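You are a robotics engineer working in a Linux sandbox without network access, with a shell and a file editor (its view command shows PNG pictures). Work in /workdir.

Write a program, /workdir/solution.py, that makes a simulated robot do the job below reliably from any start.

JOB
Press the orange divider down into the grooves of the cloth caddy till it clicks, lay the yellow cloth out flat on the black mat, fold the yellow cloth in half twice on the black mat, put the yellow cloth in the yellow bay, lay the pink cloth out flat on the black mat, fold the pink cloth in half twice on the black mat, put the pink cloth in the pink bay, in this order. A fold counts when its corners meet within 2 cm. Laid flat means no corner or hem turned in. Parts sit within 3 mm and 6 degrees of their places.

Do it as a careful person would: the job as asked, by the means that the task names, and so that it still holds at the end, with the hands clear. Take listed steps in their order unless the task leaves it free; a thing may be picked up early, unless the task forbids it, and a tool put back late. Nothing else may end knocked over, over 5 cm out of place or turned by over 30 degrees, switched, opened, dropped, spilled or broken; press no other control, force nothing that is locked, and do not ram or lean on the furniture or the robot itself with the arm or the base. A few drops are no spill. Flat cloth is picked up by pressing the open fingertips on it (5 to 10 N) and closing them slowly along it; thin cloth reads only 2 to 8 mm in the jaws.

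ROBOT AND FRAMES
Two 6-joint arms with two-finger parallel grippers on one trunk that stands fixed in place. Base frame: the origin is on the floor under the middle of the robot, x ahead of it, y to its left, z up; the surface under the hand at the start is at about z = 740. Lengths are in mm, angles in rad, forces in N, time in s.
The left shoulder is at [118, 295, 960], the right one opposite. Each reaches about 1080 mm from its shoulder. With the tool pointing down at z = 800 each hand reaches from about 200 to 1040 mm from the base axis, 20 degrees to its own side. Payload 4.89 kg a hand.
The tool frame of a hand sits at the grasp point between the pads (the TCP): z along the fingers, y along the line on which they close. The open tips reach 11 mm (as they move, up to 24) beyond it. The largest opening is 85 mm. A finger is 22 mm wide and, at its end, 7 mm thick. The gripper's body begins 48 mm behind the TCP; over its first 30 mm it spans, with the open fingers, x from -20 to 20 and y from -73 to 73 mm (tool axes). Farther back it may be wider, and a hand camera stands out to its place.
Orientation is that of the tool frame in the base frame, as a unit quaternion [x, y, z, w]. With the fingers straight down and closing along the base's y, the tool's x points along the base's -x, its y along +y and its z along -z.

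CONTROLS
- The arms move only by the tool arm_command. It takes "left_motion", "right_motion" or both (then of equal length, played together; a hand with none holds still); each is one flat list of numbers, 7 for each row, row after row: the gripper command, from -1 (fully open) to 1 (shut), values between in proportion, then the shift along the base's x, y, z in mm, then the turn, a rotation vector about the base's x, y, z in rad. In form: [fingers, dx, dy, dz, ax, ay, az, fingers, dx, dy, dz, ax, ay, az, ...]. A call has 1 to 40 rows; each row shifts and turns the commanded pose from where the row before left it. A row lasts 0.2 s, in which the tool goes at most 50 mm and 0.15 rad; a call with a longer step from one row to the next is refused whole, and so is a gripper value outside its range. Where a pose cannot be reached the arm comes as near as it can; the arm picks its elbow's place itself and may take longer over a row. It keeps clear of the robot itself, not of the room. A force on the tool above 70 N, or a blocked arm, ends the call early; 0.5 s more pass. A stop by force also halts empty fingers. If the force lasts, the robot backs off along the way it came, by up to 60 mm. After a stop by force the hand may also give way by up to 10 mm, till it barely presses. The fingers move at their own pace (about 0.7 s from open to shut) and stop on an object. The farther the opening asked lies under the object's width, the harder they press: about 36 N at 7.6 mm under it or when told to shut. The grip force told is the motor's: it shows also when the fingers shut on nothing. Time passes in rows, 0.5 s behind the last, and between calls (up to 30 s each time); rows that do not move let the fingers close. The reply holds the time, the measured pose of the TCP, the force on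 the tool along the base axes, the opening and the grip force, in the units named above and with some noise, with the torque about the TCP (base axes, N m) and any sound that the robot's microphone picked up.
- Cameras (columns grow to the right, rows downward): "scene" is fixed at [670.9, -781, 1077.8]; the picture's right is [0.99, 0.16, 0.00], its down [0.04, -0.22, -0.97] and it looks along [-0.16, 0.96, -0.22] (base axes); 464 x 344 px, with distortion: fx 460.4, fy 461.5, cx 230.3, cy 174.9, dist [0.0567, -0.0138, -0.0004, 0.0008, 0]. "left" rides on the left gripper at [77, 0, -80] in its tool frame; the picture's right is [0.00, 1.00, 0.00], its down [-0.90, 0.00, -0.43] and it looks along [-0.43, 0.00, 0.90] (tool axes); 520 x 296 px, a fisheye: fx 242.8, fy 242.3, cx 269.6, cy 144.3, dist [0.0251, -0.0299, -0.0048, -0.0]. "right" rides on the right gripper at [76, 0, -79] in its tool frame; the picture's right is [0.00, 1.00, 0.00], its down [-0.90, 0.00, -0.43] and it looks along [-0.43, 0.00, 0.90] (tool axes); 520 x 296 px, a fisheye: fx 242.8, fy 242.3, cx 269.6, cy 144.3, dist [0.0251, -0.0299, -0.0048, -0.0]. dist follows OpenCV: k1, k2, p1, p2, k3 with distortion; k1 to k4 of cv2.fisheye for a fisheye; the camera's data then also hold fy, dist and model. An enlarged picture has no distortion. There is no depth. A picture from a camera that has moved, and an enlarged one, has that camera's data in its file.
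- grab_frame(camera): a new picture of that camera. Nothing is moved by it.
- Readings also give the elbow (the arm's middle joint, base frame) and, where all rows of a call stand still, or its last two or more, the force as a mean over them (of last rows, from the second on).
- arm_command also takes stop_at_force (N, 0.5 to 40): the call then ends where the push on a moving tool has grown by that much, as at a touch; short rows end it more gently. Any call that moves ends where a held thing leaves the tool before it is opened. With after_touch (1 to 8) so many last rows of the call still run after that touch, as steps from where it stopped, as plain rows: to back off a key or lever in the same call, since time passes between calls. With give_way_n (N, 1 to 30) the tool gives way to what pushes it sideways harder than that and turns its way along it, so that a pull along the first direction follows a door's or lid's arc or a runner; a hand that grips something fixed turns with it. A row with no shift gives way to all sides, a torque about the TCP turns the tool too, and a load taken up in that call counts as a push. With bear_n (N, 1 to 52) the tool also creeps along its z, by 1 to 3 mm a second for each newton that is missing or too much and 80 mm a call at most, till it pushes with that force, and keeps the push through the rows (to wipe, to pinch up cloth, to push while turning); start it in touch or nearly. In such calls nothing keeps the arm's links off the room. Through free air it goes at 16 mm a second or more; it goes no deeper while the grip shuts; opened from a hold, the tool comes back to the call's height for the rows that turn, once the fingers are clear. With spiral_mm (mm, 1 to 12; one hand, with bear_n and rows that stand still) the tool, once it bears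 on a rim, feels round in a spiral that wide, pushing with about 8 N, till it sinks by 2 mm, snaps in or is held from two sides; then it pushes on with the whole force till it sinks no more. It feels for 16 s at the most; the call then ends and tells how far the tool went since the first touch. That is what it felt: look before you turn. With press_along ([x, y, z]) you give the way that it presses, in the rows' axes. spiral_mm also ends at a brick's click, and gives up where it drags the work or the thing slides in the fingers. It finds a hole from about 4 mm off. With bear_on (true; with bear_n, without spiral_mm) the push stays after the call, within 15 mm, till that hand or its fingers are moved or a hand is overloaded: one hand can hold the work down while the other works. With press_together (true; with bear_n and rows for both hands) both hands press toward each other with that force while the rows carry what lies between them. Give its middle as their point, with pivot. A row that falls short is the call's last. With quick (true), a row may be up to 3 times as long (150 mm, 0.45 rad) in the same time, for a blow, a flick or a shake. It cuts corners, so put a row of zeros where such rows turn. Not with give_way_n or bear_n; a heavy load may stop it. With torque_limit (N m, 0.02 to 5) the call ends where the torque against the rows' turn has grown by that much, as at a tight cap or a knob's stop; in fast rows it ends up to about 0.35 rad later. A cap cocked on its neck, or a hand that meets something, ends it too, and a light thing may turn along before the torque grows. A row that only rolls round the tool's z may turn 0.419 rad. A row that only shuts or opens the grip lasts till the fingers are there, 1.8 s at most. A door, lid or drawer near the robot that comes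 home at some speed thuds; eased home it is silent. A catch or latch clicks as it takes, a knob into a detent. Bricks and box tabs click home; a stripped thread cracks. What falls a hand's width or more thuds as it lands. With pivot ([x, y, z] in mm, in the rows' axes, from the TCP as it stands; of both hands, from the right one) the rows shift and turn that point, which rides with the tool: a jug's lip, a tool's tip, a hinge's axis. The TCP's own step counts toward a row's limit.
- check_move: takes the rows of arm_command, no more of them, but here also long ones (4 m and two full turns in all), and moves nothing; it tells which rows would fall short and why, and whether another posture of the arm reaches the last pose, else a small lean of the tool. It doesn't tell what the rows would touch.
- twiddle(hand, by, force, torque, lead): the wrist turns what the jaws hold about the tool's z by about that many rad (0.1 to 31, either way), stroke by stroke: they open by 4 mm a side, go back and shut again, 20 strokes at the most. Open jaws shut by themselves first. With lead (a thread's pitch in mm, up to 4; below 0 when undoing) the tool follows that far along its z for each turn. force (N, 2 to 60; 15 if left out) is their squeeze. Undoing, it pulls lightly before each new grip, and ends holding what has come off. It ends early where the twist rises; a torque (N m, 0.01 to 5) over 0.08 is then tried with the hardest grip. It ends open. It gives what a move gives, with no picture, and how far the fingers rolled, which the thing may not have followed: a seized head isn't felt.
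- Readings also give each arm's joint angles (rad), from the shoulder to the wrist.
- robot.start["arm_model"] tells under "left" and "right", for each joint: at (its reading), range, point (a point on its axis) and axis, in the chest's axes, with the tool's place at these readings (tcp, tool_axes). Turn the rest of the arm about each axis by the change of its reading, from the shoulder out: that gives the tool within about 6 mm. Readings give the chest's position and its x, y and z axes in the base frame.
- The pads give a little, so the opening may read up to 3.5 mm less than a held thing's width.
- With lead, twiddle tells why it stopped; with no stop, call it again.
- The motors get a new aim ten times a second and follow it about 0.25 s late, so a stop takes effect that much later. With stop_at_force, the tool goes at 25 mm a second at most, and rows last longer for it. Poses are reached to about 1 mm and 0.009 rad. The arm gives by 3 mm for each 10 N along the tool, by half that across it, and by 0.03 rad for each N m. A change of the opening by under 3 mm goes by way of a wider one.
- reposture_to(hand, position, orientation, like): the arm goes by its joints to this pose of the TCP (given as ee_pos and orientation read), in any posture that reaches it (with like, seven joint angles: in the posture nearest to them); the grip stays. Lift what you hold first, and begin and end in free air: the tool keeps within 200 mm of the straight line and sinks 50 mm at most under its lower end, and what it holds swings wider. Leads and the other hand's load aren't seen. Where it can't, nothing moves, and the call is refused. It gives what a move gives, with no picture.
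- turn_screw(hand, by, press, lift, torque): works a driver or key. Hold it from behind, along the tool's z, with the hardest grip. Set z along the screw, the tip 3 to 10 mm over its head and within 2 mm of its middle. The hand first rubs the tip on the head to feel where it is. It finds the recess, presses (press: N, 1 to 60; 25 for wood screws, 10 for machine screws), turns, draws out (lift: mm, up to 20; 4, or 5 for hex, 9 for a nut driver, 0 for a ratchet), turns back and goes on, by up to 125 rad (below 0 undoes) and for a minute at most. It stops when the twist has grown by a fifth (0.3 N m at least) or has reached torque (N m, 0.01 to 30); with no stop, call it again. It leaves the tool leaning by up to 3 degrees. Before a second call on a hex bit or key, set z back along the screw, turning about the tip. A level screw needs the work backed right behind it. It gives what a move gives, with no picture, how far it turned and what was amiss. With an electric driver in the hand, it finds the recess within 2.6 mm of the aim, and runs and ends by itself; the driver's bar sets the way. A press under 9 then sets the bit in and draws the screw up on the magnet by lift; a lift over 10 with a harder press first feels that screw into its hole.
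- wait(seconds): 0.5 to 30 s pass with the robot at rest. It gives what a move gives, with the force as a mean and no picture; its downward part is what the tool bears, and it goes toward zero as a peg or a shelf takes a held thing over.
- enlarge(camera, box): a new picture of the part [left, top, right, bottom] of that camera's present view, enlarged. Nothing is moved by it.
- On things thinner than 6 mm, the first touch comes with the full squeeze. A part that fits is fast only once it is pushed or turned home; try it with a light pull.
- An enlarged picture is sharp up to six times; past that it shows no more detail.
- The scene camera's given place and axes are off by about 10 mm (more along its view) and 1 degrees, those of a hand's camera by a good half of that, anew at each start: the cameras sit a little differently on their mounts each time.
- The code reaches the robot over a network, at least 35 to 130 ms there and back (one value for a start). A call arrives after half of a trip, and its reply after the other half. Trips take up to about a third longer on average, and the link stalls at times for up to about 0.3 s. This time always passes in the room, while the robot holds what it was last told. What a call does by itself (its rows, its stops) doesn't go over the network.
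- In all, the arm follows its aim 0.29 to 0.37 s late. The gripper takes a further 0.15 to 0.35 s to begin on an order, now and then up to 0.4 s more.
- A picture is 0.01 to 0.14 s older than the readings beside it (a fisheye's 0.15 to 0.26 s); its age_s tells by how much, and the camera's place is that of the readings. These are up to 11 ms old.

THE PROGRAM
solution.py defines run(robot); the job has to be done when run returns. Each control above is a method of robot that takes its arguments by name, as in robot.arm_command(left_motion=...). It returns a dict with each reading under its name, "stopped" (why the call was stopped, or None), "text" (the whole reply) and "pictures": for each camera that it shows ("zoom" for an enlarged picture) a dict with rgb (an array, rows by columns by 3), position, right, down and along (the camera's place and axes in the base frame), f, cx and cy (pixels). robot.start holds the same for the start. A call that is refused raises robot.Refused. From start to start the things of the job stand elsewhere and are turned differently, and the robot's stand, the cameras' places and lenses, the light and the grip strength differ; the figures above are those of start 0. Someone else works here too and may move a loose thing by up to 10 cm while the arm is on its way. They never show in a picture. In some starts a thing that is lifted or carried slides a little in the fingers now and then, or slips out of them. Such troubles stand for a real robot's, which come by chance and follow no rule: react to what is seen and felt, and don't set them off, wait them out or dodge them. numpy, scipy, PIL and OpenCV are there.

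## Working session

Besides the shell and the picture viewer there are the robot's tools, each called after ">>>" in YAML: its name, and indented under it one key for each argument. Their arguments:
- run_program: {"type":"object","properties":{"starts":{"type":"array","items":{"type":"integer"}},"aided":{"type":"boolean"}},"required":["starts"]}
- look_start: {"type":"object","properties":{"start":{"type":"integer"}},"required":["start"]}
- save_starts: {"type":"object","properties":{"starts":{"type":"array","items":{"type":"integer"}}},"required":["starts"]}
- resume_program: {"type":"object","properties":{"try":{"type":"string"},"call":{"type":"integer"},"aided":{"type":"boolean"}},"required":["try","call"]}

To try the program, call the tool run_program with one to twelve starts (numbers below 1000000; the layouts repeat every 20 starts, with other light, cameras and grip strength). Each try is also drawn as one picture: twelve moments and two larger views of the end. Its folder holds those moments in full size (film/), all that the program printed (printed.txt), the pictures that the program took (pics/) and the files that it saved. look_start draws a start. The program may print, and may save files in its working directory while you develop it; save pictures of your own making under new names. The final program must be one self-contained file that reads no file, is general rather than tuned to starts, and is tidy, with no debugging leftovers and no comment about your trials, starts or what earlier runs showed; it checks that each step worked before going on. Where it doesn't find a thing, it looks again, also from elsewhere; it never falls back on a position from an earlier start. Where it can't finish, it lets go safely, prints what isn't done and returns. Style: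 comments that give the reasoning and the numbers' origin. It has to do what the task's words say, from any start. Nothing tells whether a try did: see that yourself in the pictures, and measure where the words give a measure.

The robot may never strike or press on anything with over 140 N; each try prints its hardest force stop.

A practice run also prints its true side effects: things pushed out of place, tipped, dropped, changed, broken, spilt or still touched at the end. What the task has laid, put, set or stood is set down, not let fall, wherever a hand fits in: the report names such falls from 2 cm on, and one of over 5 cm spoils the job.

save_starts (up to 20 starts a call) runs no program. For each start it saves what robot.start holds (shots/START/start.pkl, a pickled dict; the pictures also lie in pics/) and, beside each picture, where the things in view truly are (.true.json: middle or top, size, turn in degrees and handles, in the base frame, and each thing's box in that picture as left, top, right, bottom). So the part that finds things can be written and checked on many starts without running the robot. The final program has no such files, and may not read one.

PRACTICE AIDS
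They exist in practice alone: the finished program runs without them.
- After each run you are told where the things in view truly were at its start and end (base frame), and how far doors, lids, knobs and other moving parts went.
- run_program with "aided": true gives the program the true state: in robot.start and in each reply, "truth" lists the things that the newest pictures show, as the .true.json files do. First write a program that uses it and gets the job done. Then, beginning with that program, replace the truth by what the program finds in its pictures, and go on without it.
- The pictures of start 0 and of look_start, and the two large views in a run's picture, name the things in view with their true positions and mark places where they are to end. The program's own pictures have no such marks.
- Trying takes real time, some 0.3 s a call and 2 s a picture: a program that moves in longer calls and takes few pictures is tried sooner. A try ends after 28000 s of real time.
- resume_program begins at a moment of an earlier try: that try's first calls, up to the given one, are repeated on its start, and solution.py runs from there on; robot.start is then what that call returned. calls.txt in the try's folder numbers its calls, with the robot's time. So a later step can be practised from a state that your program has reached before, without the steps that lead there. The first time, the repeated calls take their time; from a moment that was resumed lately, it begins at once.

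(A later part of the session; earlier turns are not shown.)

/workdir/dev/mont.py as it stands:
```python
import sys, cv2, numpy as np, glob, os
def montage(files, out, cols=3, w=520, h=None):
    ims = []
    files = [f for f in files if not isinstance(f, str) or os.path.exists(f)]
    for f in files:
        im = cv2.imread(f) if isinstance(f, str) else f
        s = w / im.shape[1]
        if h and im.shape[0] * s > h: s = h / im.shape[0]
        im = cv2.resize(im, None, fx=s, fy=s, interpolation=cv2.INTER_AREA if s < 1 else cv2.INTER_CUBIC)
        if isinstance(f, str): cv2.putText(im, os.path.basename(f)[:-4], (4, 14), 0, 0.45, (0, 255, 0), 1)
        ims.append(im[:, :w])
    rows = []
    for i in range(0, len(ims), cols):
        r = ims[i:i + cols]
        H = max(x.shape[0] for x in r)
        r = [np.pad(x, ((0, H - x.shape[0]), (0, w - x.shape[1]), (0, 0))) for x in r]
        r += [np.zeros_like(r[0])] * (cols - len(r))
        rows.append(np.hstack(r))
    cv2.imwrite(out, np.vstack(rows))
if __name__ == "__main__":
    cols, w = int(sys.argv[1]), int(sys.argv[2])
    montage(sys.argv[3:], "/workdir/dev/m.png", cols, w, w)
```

>>> run_program:
  starts: [0,1,2,3,4,5]
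  aided: true

```text
start 0: the program ran to its end; ended at 99 s after 62 calls; force stops 0; side effects: none; picture: runs/008_start0/film.png
truly, at the start (base frame, mm): handled divider middle [620.0, -181.0, 788.0], turned 3.0 degrees; yellow cloth middle [630.0, 671.0, 755.0], its own corners [[554.0, 775.0, 747.0], [554.0, 568.0, 744.0], [705.0, 582.0, 741.0], [712.0, 776.0, 741.0]], 36% lying open; black mat top [730.0, 330.0, 740.0], turned 90.0 degrees; yellow bay top [828.0, 0.0, 744.0], turned 90.0 degrees; pink cloth middle [831.0, 671.0, 754.0], its own corners [[723.0, 769.0, 743.0], [744.0, 578.0, 741.0], [887.0, 573.0, 741.0], [900.0, 764.0, 741.0]], 37% lying open; pink bay top [632.0, 0.0, 744.0], turned 90.0 degrees; cloth caddy middle [730.0, 0.0, 760.0], turned -90.0 degrees; divider stand middle [620.0, -181.0, 751.0], turned 3.0 degrees
truly, at the end (base frame, mm): handled divider middle [620.0, -181.0, 788.0], turned 3.0 degrees; yellow cloth middle [714.0, 314.0, 741.0], its own corners [[570.0, 476.0, 747.0], [556.0, 180.0, 743.0], [851.0, 156.0, 743.0], [866.0, 454.0, 741.0]], 100% lying open; black mat top [730.0, 330.0, 740.0], turned 90.0 degrees; yellow bay top [828.0, 0.0, 744.0], turned 90.0 degrees; pink cloth middle [833.0, 664.0, 754.0], its own corners [[717.0, 762.0, 742.0], [767.0, 538.0, 741.0], [892.0, 573.0, 741.0], [900.0, 764.0, 741.0]], 41% lying open; pink bay top [632.0, 0.0, 744.0], turned 90.0 degrees; silicone spacer middle [380.0, -305.0, 749.0], turned -90.0 degrees; divider stand middle [620.0, -181.0, 751.0], turned 3.0 degrees; silicone spacer middle [392.0, -355.0, 749.0], turned -90.0 degrees; carriage plate middle [540.0, -370.0, 762.0], turned -90.0 degrees; silicone spacer middle [380.0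, -405.0, 749.0], turned -90.0 degrees; silicone spacer middle [392.0, -455.0, 749.0], turned -90.0 degrees; cloth caddy middle [730.0, 0.0, 760.0], turned -90.0 degrees

start 1: the program ran to its end; ended at 93 s after 62 calls; force stops 0; side effects: none; picture: runs/008_start1/film.png
truly, at the start (base frame, mm): handled divider middle [673.0, -190.0, 788.0], turned 20.0 degrees; yellow cloth middle [630.0, 671.0, 755.0], its own corners [[554.0, 775.0, 747.0], [554.0, 568.0, 744.0], [705.0, 582.0, 741.0], [712.0, 776.0, 741.0]], 36% lying open; black mat top [730.0, 330.0, 740.0], turned 90.0 degrees; yellow bay top [828.0, 0.0, 744.0], turned 90.0 degrees; pink cloth middle [831.0, 671.0, 754.0], its own corners [[723.0, 769.0, 743.0], [744.0, 578.0, 741.0], [887.0, 573.0, 741.0], [900.0, 764.0, 741.0]], 37% lying open; pink bay top [632.0, 0.0, 744.0], turned 90.0 degrees; cloth caddy middle [730.0, 0.0, 760.0], turned -90.0 degrees; divider stand middle [673.0, -190.0, 751.0], turned 20.0 degrees; silicone spacer middle [380.0, -305.0, 749.0], turned -90.0 degrees
truly, at the end (base frame, mm): handled divider middle [673.0, -190.0, 788.0], turned 20.0 degrees; yellow cloth middle [721.0, 319.0, 741.0], its own corners [[565.0, 475.0, 746.0], [567.0, 175.0, 743.0], [868.0, 171.0, 745.0], [864.0, 471.0, 741.0]], 100% lying open; black mat top [730.0, 330.0, 740.0], turned 90.0 degrees; yellow bay top [828.0, 0.0, 744.0], turned 90.0 degrees; pink cloth middle [833.0, 665.0, 754.0], its own corners [[723.0, 773.0, 743.0], [769.0, 538.0, 741.0], [893.0, 573.0, 741.0], [900.0, 764.0, 741.0]], 41% lying open; pink bay top [632.0, 0.0, 744.0], turned 90.0 degrees; silicone spacer middle [380.0, -305.0, 749.0], turned -90.0 degrees; silicone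 spacer middle [392.0, -355.0, 749.0], turned -90.0 degrees; carriage plate middle [540.0, -370.0, 762.0], turned -90.0 degrees; divider stand middle [673.0, -190.0, 751.0], turned 20.0 degrees; silicone spacer middle [380.0, -405.0, 749.0], turned -90.0 degrees; silicone spacer middle [392.0, -455.0, 749.0], turned -90.0 degrees; cloth caddy middle [730.0, 0.0, 760.0], turned -90.0 degrees

start 2: the program ran to its end; ended at 97 s after 62 calls; force stops 0; side effects: none; picture: runs/008_start2/film.png
truly, at the start (base frame, mm): handled divider middle [620.0, -191.0, 788.0], turned 12.0 degrees; yellow cloth middle [630.0, 671.0, 755.0], its own corners [[554.0, 775.0, 747.0], [554.0, 568.0, 744.0], [705.0, 582.0, 741.0], [712.0, 776.0, 741.0]], 36% lying open; black mat top [730.0, 330.0, 740.0], turned 90.0 degrees; yellow bay top [828.0, 0.0, 744.0], turned 90.0 degrees; pink cloth middle [831.0, 671.0, 754.0], its own corners [[723.0, 769.0, 743.0], [744.0, 578.0, 741.0], [887.0, 573.0, 741.0], [900.0, 764.0, 741.0]], 37% lying open; pink bay top [632.0, 0.0, 744.0], turned 90.0 degrees; cloth caddy middle [730.0, 0.0, 760.0], turned -90.0 degrees; divider stand middle [620.0, -191.0, 751.0], turned 12.0 degrees; silicone spacer middle [380.0, -305.0, 749.0], turned -90.0 degrees
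truly, at the end (base frame, mm): handled divider middle [620.0, -191.0, 788.0], turned 12.0 degrees; yellow cloth middle [716.0, 312.0, 742.0], its own corners [[576.0, 478.0, 748.0], [552.0, 184.0, 743.0], [848.0, 151.0, 741.0], [871.0, 447.0, 741.0]], 100% lying open; black mat top [730.0, 330.0, 740.0], turned 90.0 degrees; yellow bay top [828.0, 0.0, 744.0], turned 90.0 degrees; pink cloth middle [834.0, 661.0, 754.0], its own corners [[713.0, 758.0, 742.0], [780.0, 526.0, 741.0], [895.0, 573.0, 741.0], [900.0, 764.0, 741.0]], 42% lying open; pink bay top [632.0, 0.0, 744.0], turned 90.0 degrees; silicone spacer middle [380.0, -305.0, 749.0], turned -90.0 degrees; divider stand middle [620.0, -191.0, 751.0], turned 12.0 degrees; silicone spacer middle [392.0, -355.0, 749.0], turned -90.0 degrees; carriage plate middle [540.0, -370.0, 762.0], turned -90.0 degrees; silicone spacer middle [380.0, -405.0, 749.0], turned -90.0 degrees; silicone spacer middle [392.0, -455.0, 749.0], turned -90.0 degrees; cloth caddy middle [730.0, 0.0, 760.0], turned -90.0 degrees

start 3: the program ran to its end; ended at 131 s after 68 calls; force stops 0; side effects: none; picture: runs/008_start3/film.png
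truly, at the start (base frame, mm): handled divider middle [780.0, -194.0, 788.0], turned 11.0 degrees; yellow cloth middle [630.0, 671.0, 755.0], its own corners [[554.0, 775.0, 747.0], [553.0, 568.0, 744.0], [705.0, 582.0, 741.0], [712.0, 776.0, 741.0]], 36% lying open; black mat top [730.0, 330.0, 740.0], turned 90.0 degrees; yellow bay top [828.0, 0.0, 744.0], turned 90.0 degrees; pink cloth middle [831.0, 671.0, 754.0], its own corners [[723.0, 769.0, 743.0], [744.0, 579.0, 741.0], [886.0, 574.0, 741.0], [900.0, 764.0, 741.0]], 37% lying open; pink bay top [632.0, 0.0, 744.0], turned 90.0 degrees; cloth caddy middle [730.0, 0.0, 760.0], turned -90.0 degrees; divider stand middle [780.0, -194.0, 751.0], turned 11.0 degrees
truly, at the end (base frame, mm): handled divider middle [780.0, -194.0, 788.0], turned 11.0 degrees; yellow cloth middle [762.0, 341.0, 745.0], its own corners [[633.0, 490.0, 746.0], [616.0, 286.0, 743.0], [884.0, 177.0, 741.0], [879.0, 466.0, 741.0]], 80% lying open; black mat top [730.0, 330.0, 740.0], turned 90.0 degrees; yellow bay top [828.0, 0.0, 744.0], turned 90.0 degrees; pink cloth middle [832.0, 666.0, 754.0], its own corners [[722.0, 773.0, 743.0], [766.0, 542.0, 741.0], [890.0, 573.0, 741.0], [900.0, 764.0, 741.0]], 40% lying open; pink bay top [632.0, 0.0, 744.0], turned 90.0 degrees; silicone spacer middle [380.0, -305.0, 749.0], turned -90.0 degrees; silicone spacer middle [392.0, -355.0, 749.0], turned -90.0 degrees; carriage plate middle [540.0, -370.0, 762.0], turned -90.0 degrees; carriage rest middle [540.0, -370.0, 747.0], turned -90.0 degrees; silicone spacer middle [380.0, -405.0, 749.0], turned -90.0 degrees; silicone spacer middle [392.0, -455.0, 749.0], turned -90.0 degrees; cloth caddy middle [730.0, 0.0, 760.0], turned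 -90.0 degrees; divider stand middle [780.0, -194.0, 751.0], turned 11.0 degrees

start 4: the program crashed; ended at 13 s after 11 calls; force stops 0; side effects: none; picture: runs/008_start4/film.png
truly, at the start (base frame, mm): handled divider middle [726.0, -195.0, 788.0], turned -13.0 degrees; yellow cloth middle [630.0, 671.0, 755.0], its own corners [[554.0, 775.0, 747.0], [554.0, 568.0, 744.0], [705.0, 582.0, 741.0], [712.0, 776.0, 741.0]], 36% lying open; black mat top [730.0, 330.0, 740.0], turned 90.0 degrees; yellow bay top [828.0, 0.0, 744.0], turned 90.0 degrees; pink cloth middle [831.0, 671.0, 754.0], its own corners [[723.0, 769.0, 743.0], [744.0, 578.0, 741.0], [887.0, 573.0, 741.0], [900.0, 764.0, 741.0]], 37% lying open; pink bay top [632.0, 0.0, 744.0], turned 90.0 degrees; cloth caddy middle [730.0, 0.0, 760.0], turned -90.0 degrees
truly, at the end (base frame, mm): handled divider middle [726.0, -195.0, 788.0], turned -13.0 degrees; yellow cloth middle [630.0, 671.0, 755.0], its own corners [[554.0, 775.0, 747.0], [554.0, 568.0, 744.0], [705.0, 582.0, 741.0], [712.0, 776.0, 741.0]], 36% lying open; black mat top [730.0, 330.0, 740.0], turned 90.0 degrees; yellow bay top [828.0, 0.0, 744.0], turned 90.0 degrees; pink cloth middle [831.0, 671.0, 754.0], its own corners [[723.0, 769.0, 743.0], [744.0, 578.0, 741.0], [887.0, 573.0, 741.0], [900.0, 764.0, 741.0]], 37% lying open; pink bay top [632.0, 0.0, 744.0], turned 90.0 degrees; silicone spacer middle [380.0, -305.0, 749.0], turned -90.0 degrees; silicone spacer middle [392.0, -355.0, 749.0], turned -90.0 degrees; carriage plate middle [540.0, -370.0, 762.0], turned -90.0 degrees; silicone spacer middle [380.0, -405.0, 749.0], turned -90.0 degrees; divider stand middle [726.0, -195.0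, 751.0], turned -13.0 degrees; silicone spacer middle [392.0, -455.0, 749.0], turned -90.0 degrees; cloth caddy middle [730.0, 0.0, 760.0], turned -90.0 degrees
Traceback (most recent call last):
  File "solution.py", line 657, in run
    x = X(robot); a = x.arms; k = x.k
  File "solution.py", line 630, in __init__
    self.mat, eyes.mount["left"] = fit_mat(V, self.mat, 740.3)
                                   ~~~~~~~^^^^^^^^^^^^^^^^^^^^
  File "solution.py", line 516, in fit_mat
    values, mount = fit_edges(views, images, layout, [*mat.middle, *mat.half, mat.yaw], table, True)
                    ~~~~~~~~~^^^^^^^^^^^^^^^^^^^^^^^^^^^^^^^^^^^^^^^^^^^^^^^^^^^^^^^^^^^^^^^^^^^^^^^
  File "solution.py", line 501, in fit_edges
    raise Trouble("too little of the outline is in sight")
<run_path>.Trouble: too little of the outline is in sight

start 5: the program crashed; ended at 15 s after 11 calls; force stops 0; side effects: none; picture: runs/008_start5/film.png
truly, at the start (base frame, mm): handled divider middle [632.0, -184.0, 788.0], turned 22.0 degrees; yellow cloth middle [630.0, 671.0, 755.0], its own corners [[554.0, 775.0, 747.0], [554.0, 568.0, 744.0], [705.0, 582.0, 741.0], [712.0, 776.0, 741.0]], 36% lying open; black mat top [730.0, 330.0, 740.0], turned 90.0 degrees; yellow bay top [828.0, 0.0, 744.0], turned 90.0 degrees; pink cloth middle [831.0, 671.0, 754.0], its own corners [[723.0, 769.0, 743.0], [744.0, 578.0, 741.0], [887.0, 573.0, 741.0], [900.0, 764.0, 741.0]], 37% lying open; pink bay top [632.0, 0.0, 744.0], turned 90.0 degrees; cloth caddy middle [730.0, 0.0, 760.0], turned -90.0 degrees; divider stand middle [632.0, -184.0, 751.0], turned 22.0 degrees; silicone spacer middle [380.0, -305.0, 749.0], turned -90.0 degrees
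truly, at the end (base frame, mm): handled divider middle [632.0, -184.0, 788.0], turned 22.0 degrees; yellow cloth middle [630.0, 671.0, 755.0], its own corners [[554.0, 775.0, 747.0], [554.0, 568.0, 744.0], [705.0, 582.0, 741.0], [712.0, 776.0, 741.0]], 36% lying open; black mat top [730.0, 330.0, 740.0], turned 90.0 degrees; yellow bay top [828.0, 0.0, 744.0], turned 90.0 degrees; pink cloth middle [831.0, 671.0, 754.0], its own corners [[723.0, 769.0, 743.0], [744.0, 578.0, 741.0], [887.0, 573.0, 741.0], [900.0, 764.0, 741.0]], 37% lying open; pink bay top [632.0, 0.0, 744.0], turned 90.0 degrees; silicone spacer middle [380.0, -305.0, 749.0], turned -90.0 degrees; divider stand middle [632.0, -184.0, 751.0], turned 22.0 degrees; silicone spacer middle [392.0, -355.0, 749.0], turned -90.0 degrees; carriage plate middle [540.0, -370.0, 762.0], turned -90.0 degrees; silicone spacer middle [380.0, -405.0, 749.0], turned -90.0 degrees; silicone spacer middle [392.0, -455.0, 749.0], turned -90.0 degrees; cloth caddy middle [730.0, 0.0, 760.0], turned -90.0 degrees
Traceback (most recent call last):
  File "solution.py", line 657, in run
    x = X(robot); a = x.arms; k = x.k
  File "solution.py", line 630, in __init__
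    self.mat, eyes.mount["left"] = fit_mat(V, self.mat, 740.3)
                                   ~~~~~~~^^^^^^^^^^^^^^^^^^^^
  File "solution.py", line 516, in fit_mat
    values, mount = fit_edges(views, images, layout, [*mat.middle, *mat.half, mat.yaw], table, True)
                    ~~~~~~~~~^^^^^^^^^^^^^^^^^^^^^^^^^^^^^^^^^^^^^^^^^^^^^^^^^^^^^^^^^^^^^^^^^^^^^^^
  File "solution.py", line 501, in fit_edges
    raise Trouble("too little of the outline is in sight")
<run_path>.Trouble: too little of the outline is in sight
```

```bash
cd /workdir/dev; for s in 0 1 2 3 4 5; do grep -E "VARIANT|STOP|REFUS|reach" ../runs/008_start$s/log.txt | cut -c1-200; grep -B1 "view" ../runs/008_start$s/log.txt | grep -o "open [0-9.]*" | tail -7 | tr '\n' ' '; grep real ../runs/008_start$s/log.txt | tail -1 | cut -c1-30; done; python3 mont.py 6 260 $(for s in 0 1 2 3 4 5; do ls ../runs/008_start$s/v/*.png | tail -6; done)
```

```text
VARIANT slide 16 3
open 0.36 open 0.82 open 0.97 open 1.00 open 0.99 open 0.98 open 1.00     #61 [99s real 185]  
VARIANT slide 16 6
open 0.36 open 0.81 open 1.00 open 1.00 open 1.00 open 1.00 open 1.00     #61 [93s real 166]  
VARIANT slide 26 4
open 0.36 open 0.71 open 0.83 open 0.99 open 0.98 open 0.95 open 1.00     #61 [97s real 187]  
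VARIANT pinch 25 24
open 0.36 open 0.75 open 0.75 open 0.75 open 0.76 open 0.79 open 0.80     #67 [130s real 265]  
open 0.36 open 0.36 open 0.36 open 0.36 open 0.36     #10 [13s real 17]  
open 0.36 open 0.36 open 0.36 open 0.36 open 0.36     #10 [15s real 18]  
```

View /workdir/dev/m.png

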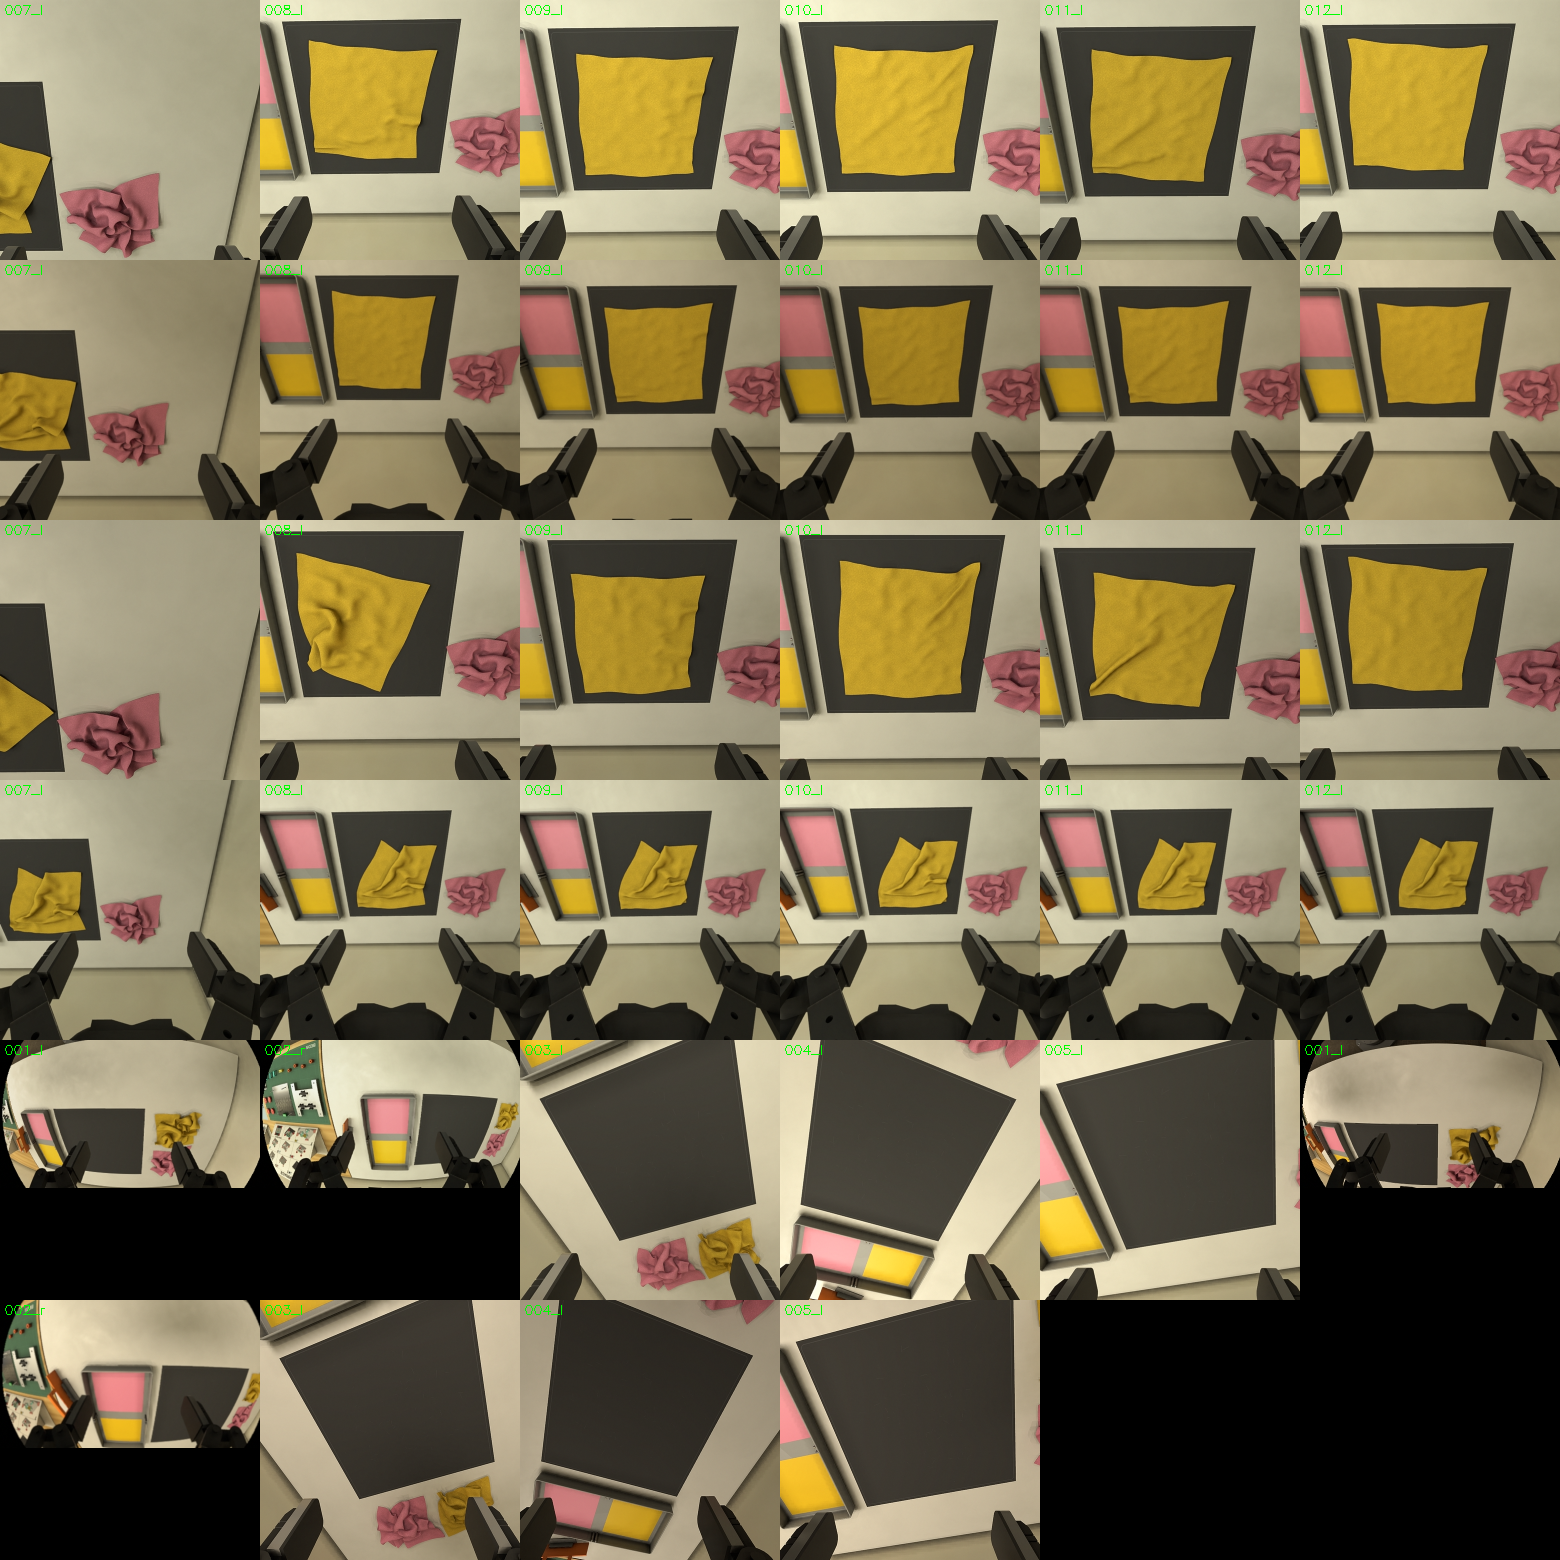

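```bash
cd /workdir/dev; ls -la . src; cat mk.sh; cat src/a_motion.py
```

```text
.:
total 15056
drwxr-xr-x 3 agent agent    4096 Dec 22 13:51 .
drwxr-xr-x 8 agent agent    4096 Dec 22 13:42 ..
-rw-r--r-- 1 agent agent    5662 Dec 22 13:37 base.py
-rw-r--r-- 1 agent agent    4673 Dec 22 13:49 dbg.py
-rw-r--r-- 1 agent agent    1521 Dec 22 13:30 e1.py
-rw-r--r-- 1 agent agent    2211 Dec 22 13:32 e2.py
-rw-r--r-- 1 agent agent    1240 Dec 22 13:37 e3.py
-rw-r--r-- 1 agent agent    1560 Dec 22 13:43 e4.py
-rw-r--r-- 1 agent agent    1335 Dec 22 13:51 e5.py
-rw-r--r-- 1 agent agent   28954 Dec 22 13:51 lib.py
-rw-r--r-- 1 agent agent 2759295 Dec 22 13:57 m.png
-rwxr-xr-x 1 agent agent     212 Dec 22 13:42 mk.sh
-rw-r--r-- 1 agent agent    1051 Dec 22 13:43 mont.py
drwxr-xr-x 2 agent agent    4096 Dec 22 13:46 src
-rw-r--r-- 1 agent agent 2522160 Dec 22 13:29 starts0.png
-rw-r--r-- 1 agent agent 2505962 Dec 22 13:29 starts1.png
-rw-r--r-- 1 agent agent 2481766 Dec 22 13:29 starts2.png
-rw-r--r-- 1 agent agent 2520030 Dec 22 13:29 starts3.png
-rw-r--r-- 1 agent agent 2505285 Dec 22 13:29 starts4.png
-rw-r--r-- 1 agent agent    1009 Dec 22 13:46 t1.py
-rw-r--r-- 1 agent agent    1913 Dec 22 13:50 t2.py
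-rw-r--r-- 1 agent agent    1181 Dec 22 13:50 t3.py
-rw-r--r-- 1 agent agent     335 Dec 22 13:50 t4.py
-rw-r--r-- 1 agent agent    1569 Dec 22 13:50 t5.py
-rw-r--r-- 1 agent agent    2478 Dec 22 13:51 x.py

src:
total 40
drwxr-xr-x 2 agent agent 4096 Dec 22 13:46 .
drwxr-xr-x 3 agent agent 4096 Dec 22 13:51 ..
-rw-r--r-- 1 agent agent 8664 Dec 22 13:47 a_motion.py
-rw-r--r-- 1 agent agent 7180 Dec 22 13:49 b_camera.py
-rw-r--r-- 1 agent agent 8437 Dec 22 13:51 c_survey.py
#!/bin/bash
# usage: mk.sh experiment.py  -> builds a development solution.py and lib.py
cd /workdir/dev
cat src/*.py dbg.py > lib.py
cat lib.py "$@" > ../solution.py
python3 -m py_compile ../solution.py && date
import itertools
import math
from collections import namedtuple

import cv2
import numpy as np
from scipy import ndimage
from scipy.optimize import least_squares
from scipy.spatial.transform import Rotation

# ----------------------------------------------------------------------------------------------
# Geometry
# ----------------------------------------------------------------------------------------------

HANDS = ("left", "right")
UP = np.array([0.0, 0.0, 1.0])
WIDE_OPEN = 85.0
Pose = namedtuple("Pose", "p R")      # the TCP, and the tool's axes as the columns of a matrix


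class Trouble(Exception):
    """A step went wrong; the caller looks again and repeats it, or gives up."""


def unit(v):
    return np.asarray(v, float) / (np.linalg.norm(v) + 1e-12)


def toward(angle):
    return np.array([math.cos(angle), math.sin(angle)])


def heading(v):
    return math.atan2(v[1], v[0])


def across(v):
    """The level vector v turned a quarter turn to the left."""
    return np.array([-v[1], v[0]], float)


def wrap(angle, period=2 * math.pi):
    return (angle + period / 2) % period - period / 2


def at_height(xy, z):
    xy = np.asarray(xy, float)[..., :2]
    return np.concatenate([xy, np.full(xy.shape[:-1] + (1,), float(z))], axis=-1)


def turn(vector):
    return Rotation.from_rotvec(vector).as_matrix()


def leaning(lean):
    """The turn that swings downward fingers toward the level vector lean, by its length in rad."""
    return turn([lean[1], -lean[0], 0.0])


def tool_axes(yaw, lean=(0.0, 0.0)):
    """Fingers down with the camera looking toward yaw and the jaws closing across it, then leant."""
    return leaning(lean) @ turn(yaw * UP) @ np.diag([-1.0, 1.0, -1.0])


def raised(pose, by):
    return Pose(pose.p + by * UP, pose.R)


def tip_reach(opening):
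    """How far the fingertips stand beyond the TCP.

    They swing on 57 mm links, from 11 mm when wide open to 24 mm when nearly shut."""
    sine = opening / 114.0 - 0.087
    return 11.0 + 53.7 * (math.sqrt(1 - sine * sine) - 0.7525)


def tip_pose(point, R, opening=0.0):
    """The pose that puts the middle of the fingertips over a point, their lowest edge at its height."""
    # A tip is 22 mm wide and 7 mm thick, so one of its edges hangs lower when the tool leans.
    droop = 11.0 * abs(R[2, 0]) + (opening / 2 + 7.0) * abs(R[2, 1])
    return Pose(np.asarray(point, float) + droop * UP - tip_reach(opening) * R[:, 2], R)


# ----------------------------------------------------------------------------------------------
# Arms
# ----------------------------------------------------------------------------------------------

class Arms:
    """Moves one or both hands through poses, and keeps the latest readings."""

    ROW_TIME, ROW_TURN, MOST_ROWS = 0.2, 0.14, 40       # just inside arm_command's limits

    def __init__(self, robot):
        self.robot = robot
        self.reading = robot.start
        self.model = robot.start["arm_model"]
        self.chest = np.array(robot.start["chest position"], float)
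        self.aim = {hand: self.pose(hand) for hand in HANDS}
        self.opening = {hand: WIDE_OPEN for hand in HANDS}
        self.heard = []
        self.at_rest = True

    def pose(self, hand):
        return Pose(np.array(self.reading[hand + "_ee_pos"], float),
                    Rotation.from_quat(self.reading[hand + "_orientation"]).as_matrix())

    def tip(self, hand):
        p, R = self.pose(hand)
        return p + tip_reach(self.width(hand)) * R[:, 2]

    def width(self, hand):
        return float(self.reading[hand + "_width"])

    def force(self, hand):
        return np.array(self.reading.get(hand + "_mean force", self.reading[hand + "_ft_force"]), float)

    def shoulder(self, hand):
        return self.chest + np.array(self.model[hand]["point"][0], float)

    def bearing(self, hand, point):
        """The heading from the arm's first axis to a point; the wrist rolls 2.7 rad either way of it."""
        return heading(np.asarray(point)[:2] - self.shoulder(hand)[:2])

    def slack(self, hand, pose):
        """How far the arm is from being stretched straight at a pose, in mm.

        Lengths from arm_model: upper arm 425, forearm 392, sideways offset 134, wrist link 100,
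        and 242 from the wrist to the TCP."""
        fingers = pose.R[:, 2]
        wrist = pose.p - 242.0 * fingers - self.shoulder(hand)
        offset = math.asin(min(1.0, 134.0 / np.linalg.norm(wrist[:2])))
        ahead = toward(heading(wrist) + (offset if hand == "left" else -offset))
        link = unit(np.cross(fingers, at_height(across(ahead), 0)))
        return 817.0 - np.linalg.norm(wrist - 100.0 * link)

    def play(self, rows, **options):
        """Sends rows, given as {hand: [(opening, shift, turn), ...]}; returns why it stopped, or None."""
        count = len(next(iter(rows.values())))
        for first in range(0, count, self.MOST_ROWS):
            motions = {}
            for hand, its_rows in rows.items():
                flat = []
                for opening, shift, spin in its_rows[first:first + self.MOST_ROWS]:
                    flat += [1 - 2 * opening / WIDE_OPEN, *shift, *spin]
                    self.aim[hand] = Pose(self.aim[hand].p + shift, turn(spin) @ self.aim[hand].R)
                    self.opening[hand] = opening
                motions[hand + "_motion"] = [float(value) for value in flat]
            self.at_rest = False
            try:
                self._keep(self.robot.arm_command(**motions, **options))
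            finally:
                self._recover_aims(rows, forced=bool(options))
            if self.reading["stopped"]:
                return self.reading["stopped"]
        return None

    def settle(self):
        """Waits out the arm's lag and a picture's age, so that the next picture matches the readings."""
        if not self.at_rest:
            self._keep(self.robot.wait(seconds=0.6))
            self.at_rest = True

    def _keep(self, reading):
        self.reading = reading
        if reading.get("heard"):
            self.heard.append(str(reading["heard"]))

    def _recover_aims(self, hands, forced):
        # Rows are steps from the commanded pose. Where the robot has changed that by itself, it is
        # found again from the measured pose and the arm's give: 0.3 mm/N along the tool, half across.
        for hand in hands:
            p, R = self.pose(hand)
            twist = Rotation.from_matrix(R @ self.aim[hand].R.T).magnitude()
            if forced or np.linalg.norm(p - self.aim[hand].p) > 2.5 or twist > 0.02:
                force = self.force(hand)
                if np.linalg.norm(force) > 3.0:                 # below that it is sensor noise
                    p = p - R @ (np.array([0.15, 0.15, 0.3]) * (R.T @ force))
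                self.aim[hand] = Pose(p, R if twist > 0.02 else self.aim[hand].R)

    def rows_through(self, paths, speed, opening=None):
        """Rows that take the hands through their lists of poses in step with each other."""
        rows = {hand: [] for hand in paths}
        here = {hand: self.aim[hand] for hand in paths}
        for goals in zip(*paths.values()):
            legs = {hand: (goal.p - here[hand].p, Rotation.from_matrix(goal.R @ here[hand].R.T).as_rotvec())
                    for hand, goal in zip(paths, goals)}
            count = max(max(1, math.ceil(np.linalg.norm(shift) / (speed * self.ROW_TIME)),
                            math.ceil(np.linalg.norm(spin) / self.ROW_TURN)) for shift, spin in legs.values())
            for hand, (shift, spin) in legs.items():
                jaws = self.opening[hand] if opening is None else opening
                rows[hand] += [(jaws, shift / count, spin / count)] * count
            here = dict(zip(paths, goals))
        return rows

    def follow(self, paths, speed=220.0, opening=None):
        """Moves through {hand: [pose, ...]} at speed mm/s and makes sure that the hands got there."""
        stopped = self.play(self.rows_through(paths, speed, opening))
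        if stopped:
            raise Trouble(stopped)
        for hand, path in paths.items():
            if np.linalg.norm(self.pose(hand).p - path[-1].p) > 10.0:
                raise Trouble(f"the {hand} hand fell short of its goal")

    def go(self, goals, speed=220.0, opening=None):
        self.follow({hand: [goal] for hand, goal in goals.items()}, speed, opening)

    def stand(self, hands, openings, **options):
        """Rows that move the fingers alone, through a list of openings."""
        zero = np.zeros(3)
        return self.play({hand: [(opening, zero, zero) for opening in openings] for hand in hands}, **options)
```

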